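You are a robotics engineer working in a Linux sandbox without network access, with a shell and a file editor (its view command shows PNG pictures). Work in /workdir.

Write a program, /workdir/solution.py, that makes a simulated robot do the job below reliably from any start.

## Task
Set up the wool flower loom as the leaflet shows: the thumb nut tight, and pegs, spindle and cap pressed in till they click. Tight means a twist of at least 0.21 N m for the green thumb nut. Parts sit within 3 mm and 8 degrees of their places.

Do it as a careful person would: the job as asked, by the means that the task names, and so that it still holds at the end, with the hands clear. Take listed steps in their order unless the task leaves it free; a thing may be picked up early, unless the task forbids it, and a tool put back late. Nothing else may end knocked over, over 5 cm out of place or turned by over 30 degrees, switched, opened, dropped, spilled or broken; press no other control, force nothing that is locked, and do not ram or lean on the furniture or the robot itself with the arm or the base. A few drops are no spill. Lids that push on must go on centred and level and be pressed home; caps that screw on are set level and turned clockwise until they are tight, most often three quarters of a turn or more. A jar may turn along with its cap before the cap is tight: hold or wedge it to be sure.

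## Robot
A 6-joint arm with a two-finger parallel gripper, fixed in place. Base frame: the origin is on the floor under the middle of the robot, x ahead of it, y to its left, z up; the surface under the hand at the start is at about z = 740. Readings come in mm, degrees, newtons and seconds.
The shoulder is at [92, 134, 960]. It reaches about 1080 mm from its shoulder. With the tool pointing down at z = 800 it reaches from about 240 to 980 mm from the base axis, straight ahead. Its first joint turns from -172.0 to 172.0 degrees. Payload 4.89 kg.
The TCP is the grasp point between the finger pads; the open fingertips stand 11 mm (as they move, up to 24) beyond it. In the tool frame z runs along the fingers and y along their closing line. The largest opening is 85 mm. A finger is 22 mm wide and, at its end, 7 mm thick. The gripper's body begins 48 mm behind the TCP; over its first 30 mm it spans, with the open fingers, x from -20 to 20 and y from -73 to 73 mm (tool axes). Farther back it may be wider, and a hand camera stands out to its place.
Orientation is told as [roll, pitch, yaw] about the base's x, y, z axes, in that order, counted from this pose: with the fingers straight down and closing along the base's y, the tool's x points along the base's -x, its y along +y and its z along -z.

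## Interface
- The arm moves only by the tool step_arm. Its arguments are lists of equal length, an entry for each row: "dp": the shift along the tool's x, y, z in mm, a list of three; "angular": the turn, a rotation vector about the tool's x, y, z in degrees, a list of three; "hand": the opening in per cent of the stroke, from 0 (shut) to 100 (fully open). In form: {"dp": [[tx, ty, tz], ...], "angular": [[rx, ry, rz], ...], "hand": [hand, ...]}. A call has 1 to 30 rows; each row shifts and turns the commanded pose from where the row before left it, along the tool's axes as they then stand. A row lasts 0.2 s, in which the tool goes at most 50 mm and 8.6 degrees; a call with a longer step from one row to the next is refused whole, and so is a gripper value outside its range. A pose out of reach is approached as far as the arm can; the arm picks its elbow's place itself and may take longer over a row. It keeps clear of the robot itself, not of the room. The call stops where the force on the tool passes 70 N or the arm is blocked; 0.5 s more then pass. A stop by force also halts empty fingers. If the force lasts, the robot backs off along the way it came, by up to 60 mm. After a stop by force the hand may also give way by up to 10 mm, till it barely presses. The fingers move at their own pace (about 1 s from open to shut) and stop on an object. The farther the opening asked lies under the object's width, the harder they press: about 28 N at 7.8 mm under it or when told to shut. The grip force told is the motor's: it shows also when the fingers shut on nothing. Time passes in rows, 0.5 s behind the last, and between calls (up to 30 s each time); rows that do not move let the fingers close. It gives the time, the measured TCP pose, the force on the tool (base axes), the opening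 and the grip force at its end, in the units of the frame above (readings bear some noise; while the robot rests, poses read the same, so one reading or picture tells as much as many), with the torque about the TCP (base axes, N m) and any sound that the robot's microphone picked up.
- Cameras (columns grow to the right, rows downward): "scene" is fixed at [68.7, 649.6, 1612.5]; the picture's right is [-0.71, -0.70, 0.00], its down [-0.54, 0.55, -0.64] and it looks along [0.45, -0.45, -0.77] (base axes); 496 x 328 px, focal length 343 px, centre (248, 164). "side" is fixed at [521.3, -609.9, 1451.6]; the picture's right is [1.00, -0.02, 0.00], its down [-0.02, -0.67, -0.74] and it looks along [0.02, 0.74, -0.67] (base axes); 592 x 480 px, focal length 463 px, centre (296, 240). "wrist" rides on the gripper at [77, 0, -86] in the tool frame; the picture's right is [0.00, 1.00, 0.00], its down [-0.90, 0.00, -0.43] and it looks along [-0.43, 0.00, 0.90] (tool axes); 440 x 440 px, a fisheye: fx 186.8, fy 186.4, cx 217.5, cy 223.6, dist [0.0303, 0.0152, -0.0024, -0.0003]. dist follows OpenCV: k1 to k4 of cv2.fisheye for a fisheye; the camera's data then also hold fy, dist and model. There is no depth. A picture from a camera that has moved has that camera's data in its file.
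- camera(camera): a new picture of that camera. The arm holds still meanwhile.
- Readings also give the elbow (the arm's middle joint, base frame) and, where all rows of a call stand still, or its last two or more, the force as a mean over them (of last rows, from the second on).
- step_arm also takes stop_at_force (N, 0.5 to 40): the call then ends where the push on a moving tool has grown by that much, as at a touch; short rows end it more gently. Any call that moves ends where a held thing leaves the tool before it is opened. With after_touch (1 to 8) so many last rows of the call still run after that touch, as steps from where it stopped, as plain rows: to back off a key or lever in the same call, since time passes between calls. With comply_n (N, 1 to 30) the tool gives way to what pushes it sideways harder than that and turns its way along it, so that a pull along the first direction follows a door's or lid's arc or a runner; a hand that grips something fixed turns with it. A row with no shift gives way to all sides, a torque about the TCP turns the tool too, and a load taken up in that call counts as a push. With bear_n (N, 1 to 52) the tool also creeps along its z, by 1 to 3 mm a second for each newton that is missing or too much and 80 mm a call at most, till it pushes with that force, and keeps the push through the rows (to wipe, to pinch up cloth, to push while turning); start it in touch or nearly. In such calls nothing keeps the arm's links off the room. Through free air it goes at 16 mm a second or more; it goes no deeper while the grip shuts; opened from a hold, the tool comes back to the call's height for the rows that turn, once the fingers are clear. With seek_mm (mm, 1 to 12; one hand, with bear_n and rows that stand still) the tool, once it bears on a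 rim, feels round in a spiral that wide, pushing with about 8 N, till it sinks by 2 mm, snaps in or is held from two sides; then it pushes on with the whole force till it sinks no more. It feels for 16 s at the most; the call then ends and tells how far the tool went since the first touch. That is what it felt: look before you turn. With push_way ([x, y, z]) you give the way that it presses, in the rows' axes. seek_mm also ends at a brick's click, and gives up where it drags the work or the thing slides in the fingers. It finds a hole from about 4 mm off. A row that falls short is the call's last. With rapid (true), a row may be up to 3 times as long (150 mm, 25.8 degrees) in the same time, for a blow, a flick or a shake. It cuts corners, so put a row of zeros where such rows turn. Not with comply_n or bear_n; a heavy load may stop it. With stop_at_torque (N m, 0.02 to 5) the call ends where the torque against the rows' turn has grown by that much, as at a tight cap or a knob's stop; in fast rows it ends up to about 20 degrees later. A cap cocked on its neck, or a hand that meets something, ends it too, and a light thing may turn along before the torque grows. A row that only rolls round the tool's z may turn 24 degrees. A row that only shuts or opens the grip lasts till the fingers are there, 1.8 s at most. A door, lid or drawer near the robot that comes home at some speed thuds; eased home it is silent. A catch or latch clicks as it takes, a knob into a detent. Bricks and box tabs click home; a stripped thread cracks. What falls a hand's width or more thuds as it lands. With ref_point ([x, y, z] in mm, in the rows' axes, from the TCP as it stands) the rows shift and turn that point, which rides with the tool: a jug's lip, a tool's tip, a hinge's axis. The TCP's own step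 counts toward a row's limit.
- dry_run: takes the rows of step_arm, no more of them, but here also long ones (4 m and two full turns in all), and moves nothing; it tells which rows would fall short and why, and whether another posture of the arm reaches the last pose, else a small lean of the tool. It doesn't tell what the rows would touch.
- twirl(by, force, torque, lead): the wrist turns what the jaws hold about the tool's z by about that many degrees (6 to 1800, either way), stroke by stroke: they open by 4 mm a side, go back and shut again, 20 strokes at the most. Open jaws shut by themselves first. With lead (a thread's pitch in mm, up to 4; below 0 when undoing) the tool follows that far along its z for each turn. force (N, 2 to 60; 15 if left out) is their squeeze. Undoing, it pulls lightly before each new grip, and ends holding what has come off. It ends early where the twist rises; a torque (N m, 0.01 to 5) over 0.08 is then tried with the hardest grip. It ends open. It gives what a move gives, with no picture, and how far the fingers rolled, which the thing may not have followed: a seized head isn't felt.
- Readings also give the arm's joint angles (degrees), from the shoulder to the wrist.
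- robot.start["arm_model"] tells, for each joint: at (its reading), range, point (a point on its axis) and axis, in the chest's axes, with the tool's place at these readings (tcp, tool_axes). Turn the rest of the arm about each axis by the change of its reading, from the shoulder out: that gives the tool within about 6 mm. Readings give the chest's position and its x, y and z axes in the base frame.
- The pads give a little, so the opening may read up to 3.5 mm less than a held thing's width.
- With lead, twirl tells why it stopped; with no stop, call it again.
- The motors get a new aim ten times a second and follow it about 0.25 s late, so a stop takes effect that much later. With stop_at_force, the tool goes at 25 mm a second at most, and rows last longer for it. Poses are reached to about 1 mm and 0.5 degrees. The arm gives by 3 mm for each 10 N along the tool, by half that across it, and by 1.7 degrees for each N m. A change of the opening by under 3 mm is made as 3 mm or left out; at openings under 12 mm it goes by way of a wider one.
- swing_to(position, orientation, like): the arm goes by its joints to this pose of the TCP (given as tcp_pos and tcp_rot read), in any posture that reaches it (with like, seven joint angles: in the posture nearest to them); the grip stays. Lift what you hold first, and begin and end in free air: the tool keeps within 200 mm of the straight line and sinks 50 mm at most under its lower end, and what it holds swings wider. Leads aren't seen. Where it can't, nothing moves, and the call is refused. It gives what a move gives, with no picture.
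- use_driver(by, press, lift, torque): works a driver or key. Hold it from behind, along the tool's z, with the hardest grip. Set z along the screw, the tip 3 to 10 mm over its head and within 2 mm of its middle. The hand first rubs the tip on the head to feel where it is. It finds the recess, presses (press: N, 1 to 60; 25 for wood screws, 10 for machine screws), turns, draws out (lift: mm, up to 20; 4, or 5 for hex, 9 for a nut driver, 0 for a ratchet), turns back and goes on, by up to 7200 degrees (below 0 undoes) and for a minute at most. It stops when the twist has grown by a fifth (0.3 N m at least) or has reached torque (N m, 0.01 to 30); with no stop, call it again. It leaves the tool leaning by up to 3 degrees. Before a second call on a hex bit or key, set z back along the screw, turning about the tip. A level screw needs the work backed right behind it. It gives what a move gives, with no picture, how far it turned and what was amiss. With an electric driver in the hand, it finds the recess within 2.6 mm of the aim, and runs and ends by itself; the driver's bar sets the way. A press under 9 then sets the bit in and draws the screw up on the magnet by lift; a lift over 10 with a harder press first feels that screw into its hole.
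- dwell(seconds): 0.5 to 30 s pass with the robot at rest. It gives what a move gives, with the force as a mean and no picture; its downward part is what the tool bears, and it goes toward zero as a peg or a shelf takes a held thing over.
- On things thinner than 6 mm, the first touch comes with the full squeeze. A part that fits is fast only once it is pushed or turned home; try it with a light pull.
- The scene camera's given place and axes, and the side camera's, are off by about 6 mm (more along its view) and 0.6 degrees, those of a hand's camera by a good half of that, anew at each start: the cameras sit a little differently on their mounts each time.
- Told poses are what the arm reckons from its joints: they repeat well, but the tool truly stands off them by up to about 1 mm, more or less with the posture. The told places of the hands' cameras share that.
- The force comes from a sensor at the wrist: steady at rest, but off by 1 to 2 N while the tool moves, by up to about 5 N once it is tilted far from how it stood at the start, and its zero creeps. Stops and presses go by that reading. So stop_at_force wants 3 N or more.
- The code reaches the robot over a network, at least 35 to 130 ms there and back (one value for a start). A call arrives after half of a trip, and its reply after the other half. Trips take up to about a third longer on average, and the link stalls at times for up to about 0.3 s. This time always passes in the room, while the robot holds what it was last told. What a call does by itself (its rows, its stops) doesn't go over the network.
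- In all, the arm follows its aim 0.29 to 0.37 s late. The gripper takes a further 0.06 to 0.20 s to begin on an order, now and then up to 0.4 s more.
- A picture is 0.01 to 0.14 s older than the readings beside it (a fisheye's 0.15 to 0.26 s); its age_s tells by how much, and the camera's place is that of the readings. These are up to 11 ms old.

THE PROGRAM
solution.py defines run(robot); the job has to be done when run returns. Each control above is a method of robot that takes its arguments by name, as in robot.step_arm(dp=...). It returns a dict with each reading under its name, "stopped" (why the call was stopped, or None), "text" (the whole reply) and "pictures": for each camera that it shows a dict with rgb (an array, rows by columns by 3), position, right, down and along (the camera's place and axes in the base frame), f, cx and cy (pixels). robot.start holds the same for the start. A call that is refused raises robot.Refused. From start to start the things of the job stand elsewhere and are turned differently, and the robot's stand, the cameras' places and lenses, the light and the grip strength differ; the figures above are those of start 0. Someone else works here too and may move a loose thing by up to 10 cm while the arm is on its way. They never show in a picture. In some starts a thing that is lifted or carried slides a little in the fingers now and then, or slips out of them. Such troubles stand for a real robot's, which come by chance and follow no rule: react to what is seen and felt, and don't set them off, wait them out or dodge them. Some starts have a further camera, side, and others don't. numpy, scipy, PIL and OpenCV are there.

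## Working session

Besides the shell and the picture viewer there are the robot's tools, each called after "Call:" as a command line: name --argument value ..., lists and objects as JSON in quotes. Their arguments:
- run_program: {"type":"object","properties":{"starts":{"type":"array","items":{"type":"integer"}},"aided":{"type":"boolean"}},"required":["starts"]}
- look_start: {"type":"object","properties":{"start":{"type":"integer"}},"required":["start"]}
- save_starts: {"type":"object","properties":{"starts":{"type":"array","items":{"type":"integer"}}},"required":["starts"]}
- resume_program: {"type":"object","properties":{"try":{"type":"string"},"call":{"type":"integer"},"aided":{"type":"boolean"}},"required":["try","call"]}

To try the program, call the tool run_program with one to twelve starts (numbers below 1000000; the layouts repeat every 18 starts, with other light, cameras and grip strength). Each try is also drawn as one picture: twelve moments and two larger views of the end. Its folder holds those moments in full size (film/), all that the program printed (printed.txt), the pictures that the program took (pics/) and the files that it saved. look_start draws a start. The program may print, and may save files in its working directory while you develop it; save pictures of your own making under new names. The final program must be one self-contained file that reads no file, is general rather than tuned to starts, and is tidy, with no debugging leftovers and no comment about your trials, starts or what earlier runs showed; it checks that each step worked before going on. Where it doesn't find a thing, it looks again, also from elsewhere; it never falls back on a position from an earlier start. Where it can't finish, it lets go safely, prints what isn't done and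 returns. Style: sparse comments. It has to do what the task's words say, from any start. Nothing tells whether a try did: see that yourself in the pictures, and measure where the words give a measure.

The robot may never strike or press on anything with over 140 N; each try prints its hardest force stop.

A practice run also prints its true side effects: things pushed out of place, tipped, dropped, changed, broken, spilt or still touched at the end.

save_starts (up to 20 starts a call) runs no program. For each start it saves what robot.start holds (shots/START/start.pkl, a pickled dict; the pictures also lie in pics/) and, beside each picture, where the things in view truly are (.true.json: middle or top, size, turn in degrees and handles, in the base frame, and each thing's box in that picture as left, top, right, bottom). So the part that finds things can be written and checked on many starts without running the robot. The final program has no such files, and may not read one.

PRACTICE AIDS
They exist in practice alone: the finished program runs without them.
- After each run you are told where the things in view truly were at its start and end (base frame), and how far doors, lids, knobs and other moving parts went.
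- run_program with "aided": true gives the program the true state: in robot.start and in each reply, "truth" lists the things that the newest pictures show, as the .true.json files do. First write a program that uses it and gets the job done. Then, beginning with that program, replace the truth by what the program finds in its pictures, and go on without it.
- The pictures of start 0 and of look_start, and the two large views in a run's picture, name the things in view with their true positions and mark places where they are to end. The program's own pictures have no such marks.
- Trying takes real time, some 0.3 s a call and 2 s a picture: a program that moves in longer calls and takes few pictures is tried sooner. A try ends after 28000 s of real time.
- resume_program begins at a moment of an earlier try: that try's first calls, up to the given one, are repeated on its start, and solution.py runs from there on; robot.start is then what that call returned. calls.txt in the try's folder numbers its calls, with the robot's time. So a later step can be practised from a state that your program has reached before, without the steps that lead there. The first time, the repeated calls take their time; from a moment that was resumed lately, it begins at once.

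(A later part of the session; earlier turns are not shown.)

Call:
run_program --starts '[200,201,202,203,204,205,206,207]'

```text
start 200: the program ran to its end; ended at 1830 s after 729 calls; force stops 0; side effects: none; picture: runs/050_start200/film.png
truly, at the start (base frame, mm): white petal disc middle [641.0, 531.0, 755.0], turned -150.0 degrees; orange wool bobbin middle [821.0, 504.0, 770.0], turned -94.0 degrees; blue yarn guide middle [737.0, -10.0, 782.0], turned -90.0 degrees; green thumb nut middle [528.0, 399.0, 748.0], turned 163.0 degrees; orange loom peg middle [879.0, -22.0, 747.0], turned -47.0 degrees; orange loom peg middle [575.0, 270.0, 747.0], turned -153.0 degrees; orange loom peg middle [624.0, 134.0, 747.0], turned -125.0 degrees; orange loom peg middle [581.0, -98.0, 747.0], turned -127.0 degrees; yellow loom peg middle [774.0, 30.0, 747.0], turned -17.0 degrees; yellow loom peg middle [581.0, 181.0, 747.0], turned -152.0 degrees; yellow loom peg middle [559.0, 121.0, 747.0], turned -151.0 degrees; yellow loom peg middle [783.0, 69.0, 747.0], turned 99.0 degrees; wooden spindle middle [845.0, -56.0, 750.0], turned -45.0 degrees; red spindle cap middle [809.0, -135.0, 750.0], turned 42.0 degrees
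truly, at the end (base frame, mm): white petal disc middle [705.0, 355.0, 777.0], turned -90.0 degrees; orange wool bobbin middle [729.0, 195.0, 797.0], turned -110.0 degrees; blue yarn guide middle [660.0, 245.0, 782.0], turned -90.0 degrees; green thumb nut middle [705.0, 355.0, 800.0], turned 127.0 degrees; orange loom peg middle [763.0, 355.0, 793.0], turned -64.0 degrees; orange loom peg middle [706.0, 414.0, 793.0], turned 47.0 degrees; orange loom peg middle [705.0, 297.0, 793.0], turned -95.0 degrees; orange loom peg middle [647.0, 356.0, 793.0], turned 144.0 degrees; yellow loom peg middle [672.0, 389.0, 785.0], turned 107.0 degrees; yellow loom peg middle [739.0, 388.0, 785.0], turned 113.0 degrees; yellow loom peg middle [672.0, 322.0, 785.0], turned -59.0 degrees; yellow loom peg middle [738.0, 322.0, 785.0], turned 105.0 degrees; wooden spindle middle [730.0, 195.0, 794.0], turned -33.0 degrees; red spindle cap middle [730.0, 195.0, 839.0], turned 122.0 degrees; peg block middle [695.0, 32.0, 750.0], turned -90.0 degrees; leaflet middle [1026.0, 269.0, 873.0], turned -107.0 degrees

start 201: the program ran to its end; ended at 1963 s after 756 calls; force stops 0; side effects: none; picture: runs/050_start201/film.png
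truly, at the start (base frame, mm): white petal disc middle [680.0, 561.0, 755.0], turned -173.0 degrees; orange wool bobbin middle [655.0, 738.0, 770.0], turned -140.0 degrees; blue yarn guide middle [637.0, -10.0, 782.0], turned -90.0 degrees; green thumb nut middle [456.0, 657.0, 748.0], turned -123.0 degrees; orange loom peg middle [621.0, -178.0, 747.0], turned 122.0 degrees; orange loom peg middle [465.0, 358.0, 747.0], turned -147.0 degrees; orange loom peg middle [662.0, -60.0, 747.0], turned -54.0 degrees; orange loom peg middle [714.0, -2.0, 747.0], turned 40.0 degrees; yellow loom peg middle [460.0, 154.0, 747.0], turned 105.0 degrees; yellow loom peg middle [482.0, 8.0, 747.0], turned 43.0 degrees; yellow loom peg middle [698.0, 294.0, 747.0], turned -17.0 degrees; yellow loom peg middle [700.0, -81.0, 747.0], turned 57.0 degrees; wooden spindle middle [469.0, 272.0, 750.0], turned 89.0 degrees; red spindle cap middle [418.0, -65.0, 750.0], turned 95.0 degrees; peg block middle [595.0, 32.0, 750.0], turned -90.0 degrees
truly, at the end (base frame, mm): white petal disc middle [605.0, 355.0, 777.0], turned -90.0 degrees; orange wool bobbin middle [630.0, 194.0, 797.0], turned 65.0 degrees; blue yarn guide middle [560.0, 245.0, 782.0], turned -90.0 degrees; green thumb nut middle [605.0, 355.0, 800.0], turned -169.0 degrees; orange loom peg middle [605.0, 413.0, 793.0], turned -118.0 degrees; orange loom peg middle [547.0, 355.0, 793.0], turned 141.0 degrees; orange loom peg middle [663.0, 355.0, 793.0], turned -44.0 degrees; orange loom peg middle [605.0, 297.0, 793.0], turned -52.0 degrees; yellow loom peg middle [572.0, 389.0, 785.0], turned 100.0 degrees; yellow loom peg middle [572.0, 322.0, 785.0], turned -79.0 degrees; yellow loom peg middle [638.0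, 322.0, 785.0], turned 13.0 degrees; yellow loom peg middle [638.0, 389.0, 785.0], turned 72.0 degrees; wooden spindle middle [630.0, 195.0, 794.0], turned -106.0 degrees; red spindle cap middle [630.0, 195.0, 839.0], turned -67.0 degrees; peg block middle [595.0, 32.0, 750.0], turned -90.0 degrees; leaflet middle [925.0, 287.0, 873.0], turned -82.0 degrees

start 202: the program ran to its end; ended at 1192 s after 459 calls; force stops 0; side effects: none; picture: runs/050_start202/film.png
truly, at the start (base frame, mm): white petal disc middle [614.0, 579.0, 755.0], turned 3.0 degrees; orange wool bobbin middle [840.0, 542.0, 770.0], turned -59.0 degrees; blue yarn guide middle [737.0, -10.0, 782.0], turned -90.0 degrees; green thumb nut middle [845.0, 459.0, 748.0], turned -49.0 degrees; orange loom peg middle [641.0, 143.0, 747.0], turned 180.0 degrees; orange loom peg middle [580.0, 132.0, 747.0], turned -148.0 degrees; orange loom peg middle [620.0, -111.0, 747.0], turned 139.0 degrees; orange loom peg middle [801.0, 223.0, 747.0], turned 9.0 degrees; yellow loom peg middle [784.0, -97.0, 747.0], turned 140.0 degrees; yellow loom peg middle [585.0, 46.0, 747.0], turned 179.0 degrees; yellow loom peg middle [581.0, 327.0, 747.0], turned 69.0 degrees; yellow loom peg middle [810.0, 57.0, 747.0], turned -103.0 degrees; wooden spindle middle [557.0, 222.0, 750.0], turned -101.0 degrees; red spindle cap middle [701.0, -226.0, 750.0], turned -38.0 degrees; peg block middle [695.0, 32.0, 750.0], turned -90.0 degrees
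truly, at the end (base frame, mm): white petal disc middle [705.0, 355.0, 777.0], turned -90.0 degrees; orange wool bobbin middle [840.0, 542.0, 770.0], turned -59.0 degrees; blue yarn guide middle [737.0, -10.0, 782.0], turned -90.0 degrees; green thumb nut middle [705.0, 355.0, 800.0], turned -121.0 degrees; orange loom peg middle [705.0, 297.0, 793.0], turned -33.0 degrees; orange loom peg middle [763.0, 355.0, 793.0], turned -75.0 degrees; orange loom peg middle [705.0, 414.0, 793.0], turned 89.0 degrees; orange loom peg middle [735.0, 334.0, 783.0], turned 122.0 degrees; yellow loom peg middle [738.0, 389.0, 785.0], turned 101.0 degrees; yellow loom peg middle [672.0, 322.0, 785.0], turned -101.0 degrees; yellow loom peg middle [738.0, 322.0, 785.0], turned -70.0 degrees; yellow loom peg middle [672.0, 389.0, 785.0], turned 100.0 degrees; wooden spindle middle [557.0, 222.0, 750.0], turned -101.0 degrees; red spindle cap middle [701.0, -226.0, 750.0], turned -38.0 degrees; leaflet middle [1019.0, 229.0, 873.0], turned -78.0 degrees; peg block middle [695.0, 32.0, 750.0], turned -90.0 degrees
10 an orange peg there is no room for the fingers at the orange

start 203: the program ran to its end; ended at 2737 s after 1322 calls; force stops 0; side effects: loom bobbin on the floor; picture: runs/050_start203/film.png
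truly, at the start (base frame, mm): white petal disc middle [802.0, 575.0, 755.0], turned 59.0 degrees; orange wool bobbin middle [506.0, 691.0, 770.0], turned 73.0 degrees; blue yarn guide middle [687.0, -60.0, 782.0], turned -90.0 degrees; green thumb nut middle [489.0, 415.0, 748.0], turned 140.0 degrees; orange loom peg middle [749.0, 276.0, 747.0], turned 92.0 degrees; orange loom peg middle [567.0, -114.0, 747.0], turned -16.0 degrees; orange loom peg middle [773.0, 138.0, 747.0], turned 112.0 degrees; orange loom peg middle [697.0, -117.0, 747.0], turned -72.0 degrees; yellow loom peg middle [716.0, 9.0, 747.0], turned -167.0 degrees; yellow loom peg middle [558.0, -71.0, 747.0], turned 153.0 degrees; yellow loom peg middle [582.0, -238.0, 747.0], turned 172.0 degrees; yellow loom peg middle [770.0, 15.0, 747.0], turned -51.0 degrees; wooden spindle middle [538.0, 134.0, 750.0], turned 118.0 degrees; red spindle cap middle [684.0, -166.0, 750.0], turned -167.0 degrees; peg block middle [645.0, -18.0, 750.0], turned -90.0 degrees
truly, at the end (base frame, mm): white petal disc middle [655.0, 305.0, 777.0], turned -90.0 degrees; orange wool bobbin middle [4.0, 515.0, 24.0], turned -84.0 degrees; blue yarn guide middle [687.0, -60.0, 782.0], turned -90.0 degrees; green thumb nut middle [655.0, 305.0, 800.0], turned 104.0 degrees; orange loom peg middle [655.0, 247.0, 793.0], turned -26.0 degrees; orange loom peg middle [713.0, 305.0, 793.0], turned -121.0 degrees; orange loom peg middle [655.0, 363.0, 793.0], turned 85.0 degrees; orange loom peg middle [597.0, 305.0, 793.0], turned 144.0 degrees; yellow loom peg middle [622.0, 339.0, 785.0], turned 83.0 degrees; yellow loom peg middle [689.0, 272.0, 785.0], turned -33.0 degrees; yellow loom peg middle [622.0,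 272.0, 785.0], turned -102.0 degrees; yellow loom peg middle [688.0, 339.0, 785.0], turned 43.0 degrees; wooden spindle middle [680.0, 145.0, 794.0], turned 56.0 degrees; red spindle cap middle [684.0, -166.0, 750.0], turned -167.0 degrees
12 the bobbin the bobbin is not found

start 204: the program ran to its end; ended at 1961 s after 805 calls; force stops 0; side effects: none; picture: runs/050_start204/film.png
truly, at the start (base frame, mm): white petal disc middle [578.0, 511.0, 755.0], turned 147.0 degrees; orange wool bobbin middle [841.0, 582.0, 770.0], turned -45.0 degrees; blue yarn guide middle [687.0, -60.0, 782.0], turned -90.0 degrees; green thumb nut middle [866.0, 653.0, 748.0], turned 150.0 degrees; orange loom peg middle [780.0, 279.0, 747.0], turned -130.0 degrees; orange loom peg middle [719.0, -26.0, 747.0], turned -102.0 degrees; orange loom peg middle [633.0, -223.0, 747.0], turned -135.0 degrees; orange loom peg middle [647.0, -124.0, 747.0], turned 55.0 degrees; yellow loom peg middle [567.0, 188.0, 747.0], turned 14.0 degrees; yellow loom peg middle [558.0, 135.0, 747.0], turned -137.0 degrees; yellow loom peg middle [742.0, -136.0, 747.0], turned -33.0 degrees; yellow loom peg middle [543.0, -11.0, 747.0], turned -98.0 degrees; wooden spindle middle [801.0, 111.0, 750.0], turned -96.0 degrees; red spindle cap middle [770.0, -62.0, 750.0], turned -72.0 degrees; peg block middle [645.0, -18.0, 750.0], turned -90.0 degrees
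truly, at the end (base frame, mm): white petal disc middle [655.0, 305.0, 777.0], turned -90.0 degrees; orange wool bobbin middle [680.0, 145.0, 797.0], turned -91.0 degrees; blue yarn guide middle [610.0, 195.0, 782.0], turned -90.0 degrees; green thumb nut middle [655.0, 305.0, 800.0], turned 15.0 degrees; orange loom peg middle [656.0, 247.0, 793.0], turned -76.0 degrees; orange loom peg middle [713.0, 306.0, 793.0], turned 2.0 degrees; orange loom peg middle [597.0, 305.0, 793.0], turned 137.0 degrees; orange loom peg middle [655.0, 363.0, 793.0], turned 84.0 degrees; yellow loom peg middle [622.0, 338.0, 785.0], turned -149.0 degrees; yellow loom peg middle [688.0, 339.0, 785.0], turned 42.0 degrees; yellow loom peg middle [622.0, 272.0, 785.0], turned -58.0 degrees; yellow loom peg middle [689.0, 272.0, 785.0], turned -33.0 degrees; wooden spindle middle [680.0, 145.0, 794.0], turned 23.0 degrees; red spindle cap middle [680.0, 145.0, 839.0], turned -153.0 degrees; peg block middle [645.0, -18.0, 750.0], turned -90.0 degrees; leaflet middle [980.0, 269.0, 873.0], turned -86.0 degrees

start 205: the program ran to its end; ended at 1732 s after 721 calls; force stops 0; side effects: none; picture: runs/050_start205/film.png
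truly, at the start (base frame, mm): white petal disc middle [705.0, 631.0, 755.0], turned 157.0 degrees; orange wool bobbin middle [465.0, 809.0, 770.0], turned 31.0 degrees; blue yarn guide middle [586.0, 1.0, 782.0], turned -121.0 degrees; green thumb nut middle [397.0, 614.0, 748.0], turned -165.0 degrees; orange loom peg middle [544.0, 291.0, 747.0], turned 85.0 degrees; orange loom peg middle [533.0, 378.0, 747.0], turned 89.0 degrees; orange loom peg middle [798.0, 123.0, 747.0], turned 122.0 degrees; orange loom peg middle [788.0, 16.0, 747.0], turned -84.0 degrees; yellow loom peg middle [759.0, -9.0, 747.0], turned 57.0 degrees; yellow loom peg middle [698.0, 193.0, 747.0], turned 61.0 degrees; yellow loom peg middle [546.0, 352.0, 747.0], turned 168.0 degrees; yellow loom peg middle [558.0, -118.0, 747.0], turned -116.0 degrees; wooden spindle middle [774.0, 427.0, 750.0], turned -108.0 degrees; red spindle cap middle [825.0, -122.0, 750.0], turned 120.0 degrees; peg block middle [571.0, 59.0, 750.0], turned -121.0 degrees
truly, at the end (base frame, mm): white petal disc middle [655.0, 405.0, 777.0], turned -90.0 degrees; orange wool bobbin middle [680.0, 245.0, 797.0], turned -10.0 degrees; blue yarn guide middle [610.0, 295.0, 782.0], turned -90.0 degrees; green thumb nut middle [655.0, 405.0, 800.0], turned 150.0 degrees; orange loom peg middle [713.0, 405.0, 793.0], turned 83.0 degrees; orange loom peg middle [597.0, 406.0, 793.0], turned -34.0 degrees; orange loom peg middle [656.0, 463.0, 793.0], turned 115.0 degrees; orange loom peg middle [655.0, 347.0, 793.0], turned -78.0 degrees; yellow loom peg middle [622.0, 439.0, 785.0], turned 136.0 degrees; yellow loom peg middle [688.0, 372.0, 785.0], turned 7.0 degrees; yellow loom peg middle [689.0, 438.0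, 785.0], turned -45.0 degrees; yellow loom peg middle [622.0, 372.0, 785.0], turned -106.0 degrees; wooden spindle middle [680.0, 245.0, 794.0], turned 6.0 degrees; red spindle cap middle [680.0, 245.0, 839.0], turned 114.0 degrees; peg block middle [571.0, 59.0, 750.0], turned -121.0 degrees; leaflet middle [965.0, 393.0, 873.0], turned -83.0 degrees

start 206: the program ran to its end; ended at 1754 s after 711 calls; force stops 0; side effects: none; picture: runs/050_start206/film.png
truly, at the start (base frame, mm): white petal disc middle [470.0, 353.0, 755.0], turned 64.0 degrees; orange wool bobbin middle [654.0, 373.0, 770.0], turned 58.0 degrees; blue yarn guide middle [712.0, -131.0, 782.0], turned -86.0 degrees; green thumb nut middle [739.0, 435.0, 748.0], turned 142.0 degrees; orange loom peg middle [785.0, -98.0, 747.0], turned -14.0 degrees; orange loom peg middle [540.0, -33.0, 747.0], turned -42.0 degrees; orange loom peg middle [536.0, -241.0, 747.0], turned 139.0 degrees; orange loom peg middle [756.0, 153.0, 747.0], turned 153.0 degrees; yellow loom peg middle [582.0, -226.0, 747.0], turned -67.0 degrees; yellow loom peg middle [525.0, -140.0, 747.0], turned -54.0 degrees; yellow loom peg middle [533.0, 167.0, 747.0], turned -168.0 degrees; yellow loom peg middle [805.0, -29.0, 747.0], turned -1.0 degrees; wooden spindle middle [784.0, 67.0, 750.0], turned -87.0 degrees; red spindle cap middle [672.0, -330.0, 750.0], turned -105.0 degrees
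truly, at the end (base frame, mm): white petal disc middle [655.0, 255.0, 777.0], turned -90.0 degrees; orange wool bobbin middle [680.0, 95.0, 797.0], turned 30.0 degrees; blue yarn guide middle [610.0, 145.0, 782.0], turned -90.0 degrees; green thumb nut middle [655.0, 255.0, 800.0], turned 117.0 degrees; orange loom peg middle [655.0, 197.0, 793.0], turned -74.0 degrees; orange loom peg middle [713.0, 255.0, 793.0], turned -164.0 degrees; orange loom peg middle [656.0, 313.0, 793.0], turned 122.0 degrees; orange loom peg middle [598.0, 256.0, 793.0], turned 148.0 degrees; yellow loom peg middle [689.0, 288.0, 785.0], turned 115.0 degrees; yellow loom peg middle [622.0, 289.0, 785.0], turned 112.0 degrees; yellow loom peg middle [688.0, 222.0, 785.0], turned -31.0 degrees; yellow loom peg middle [622.0, 222.0, 785.0], turned -78.0 degrees; wooden spindle middle [680.0, 95.0, 794.0], turned 36.0 degrees; red spindle cap middle [680.0, 95.0, 839.0], turned -2.0 degrees; peg block middle [667.0, -93.0, 750.0], turned -86.0 degrees; leaflet middle [968.0, 228.0, 873.0], turned -97.0 degrees

start 207: the program ran to its end; ended at 1510 s after 631 calls; force stops 0; side effects: none; picture: runs/050_start207/film.png
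truly, at the start (base frame, mm): white petal disc middle [481.0, 584.0, 755.0], turned 146.0 degrees; orange wool bobbin middle [682.0, 696.0, 770.0], turned -145.0 degrees; blue yarn guide middle [637.0, -10.0, 782.0], turned -90.0 degrees; green thumb nut middle [590.0, 781.0, 748.0], turned -165.0 degrees; orange loom peg middle [599.0, -122.0, 747.0], turned -150.0 degrees; orange loom peg middle [466.0, 224.0, 747.0], turned 66.0 degrees; orange loom peg middle [483.0, 100.0, 747.0], turned -21.0 degrees; orange loom peg middle [514.0, 169.0, 747.0], turned 4.0 degrees; yellow loom peg middle [721.0, 8.0, 747.0], turned -100.0 degrees; yellow loom peg middle [696.0, -69.0, 747.0], turned -28.0 degrees; yellow loom peg middle [679.0, 40.0, 747.0], turned -10.0 degrees; yellow loom peg middle [675.0, -126.0, 747.0], turned -140.0 degrees; wooden spindle middle [461.0, -54.0, 750.0], turned -78.0 degrees; red spindle cap middle [515.0, -129.0, 750.0], turned -167.0 degrees
truly, at the end (base frame, mm): white petal disc middle [605.0, 355.0, 777.0], turned -89.0 degrees; orange wool bobbin middle [629.0, 195.0, 797.0], turned -173.0 degrees; blue yarn guide middle [560.0, 245.0, 782.0], turned -90.0 degrees; green thumb nut middle [605.0, 355.0, 800.0], turned 154.0 degrees; orange loom peg middle [606.0, 297.0, 793.0], turned -63.0 degrees; orange loom peg middle [547.0, 354.0, 793.0], turned 141.0 degrees; orange loom peg middle [663.0, 355.0, 793.0], turned -121.0 degrees; orange loom peg middle [605.0, 413.0, 793.0], turned 57.0 degrees; yellow loom peg middle [572.0, 388.0, 785.0], turned 105.0 degrees; yellow loom peg middle [638.0, 388.0, 785.0], turned 64.0 degrees; yellow loom peg middle [639.0, 322.0, 785.0], turned -25.0 degrees; yellow loom peg middle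 [572.0, 321.0, 785.0], turned -103.0 degrees; wooden spindle middle [630.0, 195.0, 794.0], turned 35.0 degrees; red spindle cap middle [630.0, 195.0, 839.0], turned -74.0 degrees; peg block middle [595.0, 32.0, 750.0], turned -90.0 degrees; leaflet middle [896.0, 313.0, 873.0], turned -100.0 degrees
```

```bash
cd /workdir; ls; wc -l src/*
```

```text
__pycache__
base0.py
build.sh
cal_off.py
dbg.py
dr.sh
dv.py
e1.py
e2.py
ed.py
final.py
lg.sh
lib.py
nf.sh
pics
rep.sh
res.sh
rng.sh
runs
shots
sm.sh
solution.py
src
start0
t1.py
t10.py
t11.py
t2.py
t3.py
t4.py
t5.py
t6.py
t7.py
t8.py
t9.py
tr.py
unused.py
v
vis.py
x1.py
x2.py
x3.py
x4.py
x5.py
x6.py
   59 src/a_geo.py
  164 src/b_shapes.py
  349 src/c_vision.py
  157 src/d_arm.py
  290 src/e_room.py
  152 src/f_eye.py
  186 src/f_find.py
  361 src/g_hand.py
  252 src/h_job.py
   26 src/i_run.py
 1996 total
```

```bash
cd /workdir; cat build.sh final.py sm.sh; cat x6.py
```

```text
#!/bin/bash
cd /workdir; cat src/*.py $@ > solution.py; python3 -m py_compile solution.py
"""dev: builds the clean solution.py from src (drops log lines)."""
import glob,re,subprocess
parts=[open(f).read().strip('\n') for f in sorted(glob.glob('/workdir/src/*.py'))]
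s='\n\n\n'.join(parts)+'\n'
s=''.join(l for l in s.splitlines(True) if not l.lstrip().startswith('log('))
open('/workdir/solution.py','w').write(s)
compile(s,'solution.py','exec'); print(len(s.splitlines()),'lines; longest',max(map(len,s.splitlines())))
#!/bin/bash
# sm.sh run : anomalies
for d in /workdir/runs/$1*; do echo "== $(basename $d) $(grep -m1 gripped $d/log.txt | cut -d' ' -f6)N"; grep -E "FAULT|MISSED|CRASH|FAILED|seek|caught (False|0)|ALL DONE|room" $d/log.txt | cut -c1-${2:-140}; done
import random
class Dropper(Spy):
    at=None
    def step_arm(s,**k):
        at,s.at=s.at,None
        if at is None: return Spy.__getattr__(s,'step_arm')(**k)
        n=min(len(k['dp']),int(at[0]*(len(k['dp'])-2))+3)
        k=dict(dp=k['dp'][:n],angular=k['angular'][:n],hand=([0]*n+[min(100,(at[1]+16)/0.85)]*3)[-n:])
        rep=dict(Spy.__getattr__(s,'step_arm')(**k)); rep['stopped']='FORCED DROP at %s'%np.round(rep['tcp_pos']).tolist()
        return rep
_travel=Worker.travel; _drops={}
def travel(self,goal,*a,**k):
    if self.held is not None and sys._getframe(1).f_code.co_name=='bring':
        key=len(self.room.fitted)
        if _drops.get(key,0)<1 and _rng.random()<P[self.held.kind]:
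            _drops[key]=_drops.get(key,0)+1
            self.robot.at=(_rng.random(),self.arm.opening)
    return _travel(self,goal,*a,**k)
Worker.travel=travel
P=dict(disc=0.5,nut=0.6,yellow=0.3,orange=0.3,spindle=0.7,bobbin=0.7,cap=0.8,guide=0.8)
def run(robot):
    global _rng
    _rng=random.Random(int(np.asarray(robot.start['pictures']['wrist']['rgb'],np.int64).sum()))
    go(Job(Dropper(robot)))
```

```bash
cd /workdir; python3 final.py; python3 unused.py; cp solution.py v/clean_051.py; ./sm.sh 050 150 | grep -v -E "sweep room|swept room|neighbour room"
```

```text
1971 lines; longest 126
def run 1960
== 050_start200 27.7N
[60] FAULT the arm was stopped on its way: FORCED DROP at [540.0, 397.0, 837.0] 
[136] FAULT the arm was stopped on its way: FORCED DROP at [767.0, 260.0, 862.0] 
[251] seek [0.37, -0.07, 5.95] [-0.8, 0.4, -2.8] stopped in row 3: it sank and bears agai 
[276] FAULT the arm was stopped on its way: FORCED DROP at [569.0, 123.0, 826.0] 
[417] FAULT the arm was stopped on its way: FORCED DROP at [604.0, 318.0, 873.0] 
[511] FAULT the arm was stopped on its way: FORCED DROP at [828.0, -12.0, 884.0] 
[572] FAULT the arm was stopped on its way: FORCED DROP at [732.0, 184.0, 878.0] 
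[695] FAULT the arm was stopped on its way: FORCED DROP at [692.0, 141.0, 868.0] 
[729] ALL DONE cpu 109.4
== 050_start201 32.5N
[42] FAULT the arm was stopped on its way: FORCED DROP at [672.0, 538.0, 861.0] 
[343] FAULT the arm was stopped on its way: stopped in row 7: the held thing left the tool; the commanded pose is now the measured one 
[446] FAULT the arm was stopped on its way: FORCED DROP at [646.0, 199.0, 828.0] 
[510] FAULT the arm was stopped on its way: FORCED DROP at [639.0, 427.0, 893.0] 
[536] seek [-3.64, -4.64, 5.5] [3.2, 4.3, -7.0] stopped in row 3: it sank and bears agai 
[538] seek [-9.06, -9.27, 11.5] [4.5, 4.4, -5.0] stopped in row 3: it sank and bears agai 
[539] FAULT the bobbin does not go into its place 
[618] FAULT the arm was stopped on its way: FORCED DROP at [439.0, -40.0, 855.0] 
[663] FAULT the arm was stopped on its way: FORCED DROP at [563.0, 233.0, 855.0] 
[756] ALL DONE cpu 155.16
== 050_start202 35.1N
[101] FAULT the arm was stopped on its way: FORCED DROP at [587.0, 321.0, 849.0] 
[338] FAULT the arm was stopped on its way: FORCED DROP at [706.0, 422.0, 884.0] 
[349] FAULT there is no room for the fingers at the orange 
[364] FAULT there is no room for the fingers at the orange 
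[430] FAULT there is no room for the fingers at the orange 
[434] FAULT there is no room for the fingers at the orange 
[438] FAULT there is no room for the fingers at the orange 
[442] FAULT there is no room for the fingers at the orange 
[446] FAULT there is no room for the fingers at the orange 
[450] FAULT there is no room for the fingers at the orange 
[454] FAULT there is no room for the fingers at the orange 
[458] FAULT there is no room for the fingers at the orange 
[458] FAILED there is no room for the fingers at the orange
== 050_start203 36.1N
[114] FAULT the arm was stopped on its way: FORCED DROP at [565.0, 14.0, 825.0] 
[359] FAULT the arm was stopped on its way: FORCED DROP at [710.0, 259.0, 873.0] 
[519] seek [-0.22, -0.74, 3.86] [-0.3, 0.5, -3.9]  
[520] FAULT the spindle has given way in the fingers 
[549] FAULT the arm was stopped on its way: FORCED DROP at [553.0, 174.0, 836.0] 
[598] FAULT the arm was stopped on its way: FORCED DROP at [638.0, 275.0, 897.0] 
[615] MISSED the fingers shut on nothing
[714] FAULT the bobbin is not found 
[816] FAULT the bobbin is not found 
[915] FAULT the bobbin is not found 
[1015] FAULT the bobbin is not found 
[1115] FAULT the bobbin is not found 
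[1219] FAULT the bobbin is not found 
[1321] FAULT the bobbin is not found 
[1321] FAILED the bobbin is not found
== 050_start204 40.1N
[41] FAULT the arm was stopped on its way: FORCED DROP at [598.0, 457.0, 862.0] 
[89] FAULT the arm was stopped on its way: FORCED DROP at [728.0, 434.0, 846.0] 
[278] seek [0.32, 5.23, 5.48] [0.4, -5.0, -2.0]  
[279] FAULT the yellow has given way in the fingers 
[304] FAULT the arm was stopped on its way: FORCED DROP at [618.0, 358.0, 837.0] 
[424] FAULT the arm was stopped on its way: FORCED DROP at [730.0, 215.0, 873.0] 
[588] FAULT the arm was stopped on its way: FORCED DROP at [773.0, 124.0, 848.0] 
[654] FAULT the arm was stopped on its way: FORCED DROP at [696.0, 397.0, 891.0] 
[727] FAULT the arm was stopped on its way: FORCED DROP at [721.0, 52.0, 872.0] 
[771] FAULT the arm was stopped on its way: FORCED DROP at [649.0, 68.0, 857.0] 
[805] ALL DONE cpu 143.09
== 050_start205 31.0N
[112] FAULT the arm was stopped on its way: FORCED DROP at [700.0, 266.0, 825.0] 
[199] FAULT the arm was stopped on its way: FORCED DROP at [686.0, 458.0, 839.0] 
[339] FAULT the arm was stopped on its way: FORCED DROP at [662.0, 330.0, 829.0] 
[408] FAULT the arm was stopped on its way: FORCED DROP at [569.0, 297.0, 885.0] 
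[509] FAULT the arm was stopped on its way: FORCED DROP at [524.0, 393.0, 838.0] 
[644] FAULT the arm was stopped on its way: FORCED DROP at [755.0, 133.0, 870.0] 
[685] FAULT the arm was stopped on its way: FORCED DROP at [611.0, 295.0, 845.0] 
[721] ALL DONE cpu 123.45
== 050_start206 35.0N
[141] FAULT the arm was stopped on its way: FORCED DROP at [643.0, -122.0, 873.0] 
[229] FAULT the arm was stopped on its way: FORCED DROP at [540.0, -19.0, 849.0] 
[339] FAULT the arm was stopped on its way: FORCED DROP at [663.0, 180.0, 828.0] 
[443] FAULT the arm was stopped on its way: FORCED DROP at [605.0, 64.0, 883.0] 
[575] FAULT the arm was stopped on its way: FORCED DROP at [805.0, -49.0, 849.0] 
[639] FAULT the arm was stopped on its way: FORCED DROP at [680.0, 94.0, 881.0] 
[711] ALL DONE cpu 101.61
== 050_start207 40.0N
[41] FAULT the arm was stopped on its way: FORCED DROP at [490.0, 568.0, 862.0] 
[72] FAULT the arm was stopped on its way: FORCED DROP at [597.0, 491.0, 850.0] 
[320] FAULT the arm was stopped on its way: FORCED DROP at [570.0, 315.0, 884.0] 
[384] FAULT the arm was stopped on its way: FORCED DROP at [443.0, 292.0, 841.0] 
[489] FAULT the arm was stopped on its way: FORCED DROP at [613.0, -108.0, 896.0] 
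[554] FAULT the arm was stopped on its way: FORCED DROP at [608.0, 137.0, 876.0] 
[598] FAULT the arm was stopped on its way: FORCED DROP at [584.0, 164.0, 856.0] 
[631] ALL DONE cpu 81.68
```

```bash
cd /workdir; cat src/h_job.py src/i_run.py
```

```text
PIN_DEPTH, SPINDLE_DEPTH, CAP_DEPTH, GUIDE_DEPTH = 11, 11.5, 9.5, 14
ATTEMPTS = 8
NUT_PITCH, NUT_TORQUE = 1.25, 0.3


class Job(Handler):
    """The steps of the leaflet."""

    standing = None

    def prepare(self):
        arm, room = self.arm, self.room
        room.base = None
        views = self.look_round()
        if room.base is None:
            raise Failed('the base is not found')
        self.calibrate()
        spot = on_board(room.base, (-20, -20))
        self.travel(Pose(spot + (tip_reach(0) + 15) * UP, bearing(spot)), air=10)
        if not arm.probe(-28 * UP, 4):
            raise Failed('the base is not felt')
        log('base height', arm.p[2] - tip_reach(0) - room.base[2])
        room.shift_up(arm.p[2] - tip_reach(0) - room.base[2])
        top = on_board(room.base, BOLT, BOLT_HEIGHT - 2)
        seen = colour_spot(self.look(top, 190), 'grey', 'wood', top, 4)
        log('bolt', top, seen)
        if seen is not None:
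            room.base[3] += wrap(bearing(seen - spot_of_holes(room.base)) - bearing(top - spot_of_holes(room.base)))
            room.base[:2] += (seen - on_board(room.base, BOLT))[:2]
        for view in views:
            view.place(self.mount)
        room.read_survey(views)

    def ways_in(self, held, mouth, depth, opening, yaws=None, berth=6):
        """Poses that hold a part upright at the mouth with room for the hand further down, the roomiest first."""
        relief, out = self.room.relief(extra=self.room.berths(berth)), bearing(mouth)
        yaws = out + np.array(sorted(range(-180, 180, 5), key=abs)) if yaws is None else yaws
        for margin in (12, 7, 4, 2):
            poses = [self.upright_pose(mouth, yaw, held) for yaw in yaws]
            spare = [min(self.arm.kin.solve(pose.shifted(z * UP))[0] for z in (-depth, 50)) for pose in poses]
            for i in np.argsort(-np.minimum(spare, 12), kind='stable'):
                if spare[i] > 0 and self.fits(poses[i].shifted(-depth * UP), opening, relief, margin):
                    yield poses[i]

    def make_room(self, kind, mouth, depth):
        """Sets the bobbin aside if it stands in the way of a hand that slants over the mouth."""
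        room, sample = self.room, lying(kind, 0, 0, 0, self.room.table)
        if 'bobbin' in self.fallen and 'bobbin' not in room.big:
            self.look_round()
        held = sample.in_tool(self.slant_pose(sample))
        if 'bobbin' in room.big and not any(self.ways_in(held, mouth, depth, 22, berth=12)):
            self.set_aside(room.big['bobbin'], mouth)

    def bring(self, kind, mouth, depth, yaws=lambda held: None):
        """Fetches a part and holds it just above the mouth."""
        def way(held, opening):
            return next(self.ways_in(held, mouth, depth, opening, yaws(held)), None)

        if kind in LYING:
            self.make_room(kind, mouth, depth)
        self.fetch(kind, lambda part, grip: way(part.in_tool(grip.pose), grip.width + 10) is not None)
        pose = way(self.held, self.grip.width + 10)
        if pose is None:
            raise Failed('no way in for the %s' % kind)
        self.travel(pose.shifted(14 * UP), air=12)
        if kind == 'disc':
            seen = fit_rings(self.snap(), self.holding(), [3, 3, 3, 2, 2, 3])
            log('in hand', self.holding(), seen)
            if seen is None:
                raise Failed('the disc has slid in the fingers')
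            self.hold(seen)
            pose = self.upright_pose(mouth, pose.yaw + wrap(yaws(self.held)[0] - pose.yaw))
        self.arm.settle(self.upright_pose(mouth + 6 * UP, pose.yaw))
        self.arm.heard = ''

    def sink(self, mouth, depth, least, force=10):
        """Lowers the held part and feels it into its place, till it clicks or is at least so far past the mouth."""
        arm = self.arm

        def push(limit):
            way = depth - (mouth[2] - self.holding().foot[2])
            arm.probe(-(max(way, 0) + 4 + 0.3 * limit) * UP, limit, 1 if way < 20 else 2)
            log('push', limit, mouth - self.holding().foot, arm.heard)
            if arm.opening < 3:
                raise Failed('the %s has slipped out' % self.held.kind)
            return mouth[2] - self.holding().foot[2] > least or 'snap' in arm.heard

        push(5)
        found = True
        for width in (4, 8, None):
            if push(force):
                if found or 'snap' in arm.heard or least > 20:
                    return
                raise Failed('the %s has given way in the fingers' % self.held.kind)
            if width is None:
                raise Failed('the %s does not go into its place' % self.held.kind)
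            arm.follow([arm.aim] * 3, bear_n=8, seek_mm=width, push_way=(-UP @ arm.aim.R).tolist())
            log('seek', mouth - self.holding().foot, arm.reply.get('the tool went since the first touch'), (arm.stopped or '')[:40], arm.heard)
            found = 'sank' in (arm.stopped or '')
            arm.resync()

    def feel_top(self, part):
        """Touches a standing part with the shut fingertips; returns their pose once it is home."""
        arm = self.arm
        home = Pose(part.at(part.length + tip_reach(0)), arm.aim.yaw)
        arm.set_opening(0)
        self.travel(home.shifted(18 * UP), air=5)
        arm.settle(arm.aim)
        if not arm.probe(-22 * UP, 4):
            self.standing = None
            self.lose(part)
            raise Failed('the %s has not stayed in its place' % part.kind)
        log('rests', arm.p - home.p)
        return home

    def press(self, part, forces=(20, 26, 32)):
        """Presses a standing part down till it is home; all but the guide click."""
        arm, home = self.arm, self.feel_top(part)
        for force in forces:
            arm.probe(-25 * UP, force)
            log('pressed', arm.p - home.p, arm.heard)
            seated = arm.p[2] < home.p[2] + 2
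            if seated and ('snap' in arm.heard or part.kind == 'guide'):
                break
            arm.move(home.lifted(arm.p[2] + 4), step=3, settle=2)
        if not seated:
            raise Failed('the %s does not go home' % part.kind)
        self.rise(20)

    def fit_disc(self):
        room = self.room
        seat = Part('disc', on_board(room.base, BOLT), UP, heading(room.base[3] + INDEX_ANGLE))

        def yaws(held):
            return [bearing(seat.across) - bearing(held.in_room(self.upright_pose(seat.foot, 0, held)).across)]

        mouth = seat.at(BOLT_HEIGHT)
        self.bring('disc', mouth, BOLT_HEIGHT, yaws)
        self.sink(mouth, BOLT_HEIGHT, BOLT_HEIGHT - 5)
        self.let_go(50)
        room.fitted.append(seat)
        disc = fit_rings(self.look(seat.foot, 190), seat, [3, 3, 5, 2, 2, 3])
        log('disc', disc)
        if disc is None or np.linalg.norm(disc.foot - seat.foot) > 4:
            self.lose(room.fitted.pop())
            raise Failed('the disc is not seated')
        room.fitted[0] = Part('disc', at_height(disc.foot, seat.foot[2]), UP, unit(at_height(disc.across, 0)))

    def start_nut(self, nut, grip):
        """Sets the nut on the bolt. Upside down it finds no thread and sinks to the hub; it is then taken off again."""
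        arm, mouth = self.arm, nut.at(nut.length)
        self.bring('nut', mouth, 9)
        self.sink(mouth, 9, 6, 8)
        self.let_go(grip.opening)
        sunk = self.feel_top(nut).p[2] > arm.p[2] - 3
        self.rise(20)
        if sunk:
            self.lose(nut)
            self.take(nut.flipped(), grip)
            raise Failed('the nut is upside down')
        self.standing = nut

    def fit_nut(self):
        arm, disc = self.arm, self.room.fitted[0]
        nut = Part('nut', disc.at(disc.length))
        pose = Pose(nut.at(4.5 + tip_reach(30)), arm.kin.pan(Pose(disc.foot, 0)))
        if self.standing is None:
            self.start_nut(nut, Grip(pose, 46, 30))
        arm.set_opening(46)
        self.travel(pose.shifted(25 * UP), air=3)
        for _ in range(5):
            arm.settle(pose)
            arm.read(self.robot.twirl(by=720, force=15, torque=NUT_TORQUE, lead=NUT_PITCH))
            arm.resync()
            log('twirl', arm.reply.get('fingers rolled'), arm.stopped, arm.heard)
            if 'rose to the torque' in (arm.stopped or ''):
                break
        else:
            raise Failed('the nut does not get tight')
        self.rise(35)
        if self.feel_top(nut).p[2] < arm.p[2] - 2:
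            raise Failed('the nut has stuck above the disc')
        self.rise(20)
        self.done(nut)

    def fit_pressed(self, kind, mouth, depth):
        """A peg, the spindle or the cap."""
        part = Part(kind, mouth - depth * UP)
        if self.standing is None:
            short = kind == 'yellow'  # the fingers would meet the disc before it clicks
            self.bring(kind, mouth, 4 if short else depth)
            self.sink(mouth, 5 if short else depth, 3, 9 if short else 15)
            self.let_go(self.grip.width + 12)
            self.standing = part
        self.press(part)
        self.done(part)

    def fit_peg(self, colour, radius, angle):
        self.fit_pressed(colour, self.room.fitted[0].ring(radius, angle), PIN_DEPTH)

    def hole(self, place, radius):
        """A hole of the base, seen from above."""
        guess = on_board(self.room.base, place)
        seen = dark_spot(self.look(guess, 190), guess, radius, 5)
        log('hole', guess, seen)
        return guess if seen is None or apart(seen, guess) > 2.5 else seen

    def fit_spindle(self):
        mouth = self.hole(SPINDLE_HOLE, 4.4) if self.standing is None else self.standing.at(SPINDLE_DEPTH)
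        self.fit_pressed('spindle', mouth, SPINDLE_DEPTH)

    def fit_bobbin(self):
        spindle = self.room.fitted[-1]
        mouth, depth = spindle.at(spindle.length), spindle.length - 17.5
        self.bring('bobbin', mouth, depth)
        self.sink(mouth, depth, depth - 10, 6)
        self.let_go(64)
        self.done(Part('bobbin', spindle.at(17.5)))

    def fit_cap(self):
        spindle = self.room.fitted[-2]
        self.fit_pressed('cap', spindle.at(spindle.length), CAP_DEPTH)

    def fit_guide(self):
        along = self.room.base[3] + 90

        def yaws(held):
            return along - bearing(held.in_room(self.upright_pose(mouth, 0, held)).across) + np.array([0, 180])

        if self.standing is None:
            mouth = self.hole(GUIDE_HOLE, 5.8)
            self.bring('guide', mouth, GUIDE_DEPTH, yaws)
            self.sink(mouth, GUIDE_DEPTH, 4.5)
            self.let_go(26)
            self.standing = Part('guide', mouth - GUIDE_DEPTH * UP, UP, heading(along))
        self.press(self.standing, (8, 14))
        self.done(self.standing)

    def done(self, part):
        self.room.fitted.append(part)
        self.standing = None
        self.fallen -= {part.kind}

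    def steps(self):
        pegs = [('a%s peg' % (' yellow' if ring[0] == 'yellow' else 'n orange'), partial(self.fit_peg, *ring))
                for ring in sorted(RINGS, key=lambda ring: ring[0] == 'orange')]
        return [('finding the loom', self.prepare), ('the disc', self.fit_disc), ('the nut', self.fit_nut), *pegs,
                ('the spindle', self.fit_spindle), ('the bobbin', self.fit_bobbin), ('the cap', self.fit_cap),
                ('the guide', self.fit_guide)]

def attempt(job, step):
    """Does a step, starting it anew when it goes wrong; returns the last fault, or None."""
    fault = None
    for _ in range(ATTEMPTS):
        try:
            if fault:
                job.recover()
            return step()
        except (Failed, job.robot.Refused, ValueError, cv2.error) as why:
            fault = str(why)
            log('FAULT', fault, '' if isinstance(why, Failed) else 'CRASH ' + traceback.format_exc()[-700:])
    return fault


def run(robot):
    job = Job(robot)
    steps = job.steps()
    for number, (_, step) in enumerate(steps):
        fault = attempt(job, step)
        if fault:
            print('Stopped because %s. Not done: %s.' % (fault, ', '.join(name for name, _ in steps[number:])))
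            attempt(job, job.recover)
            break
    else:
        print('The loom is set up.')
    job.retire()
```

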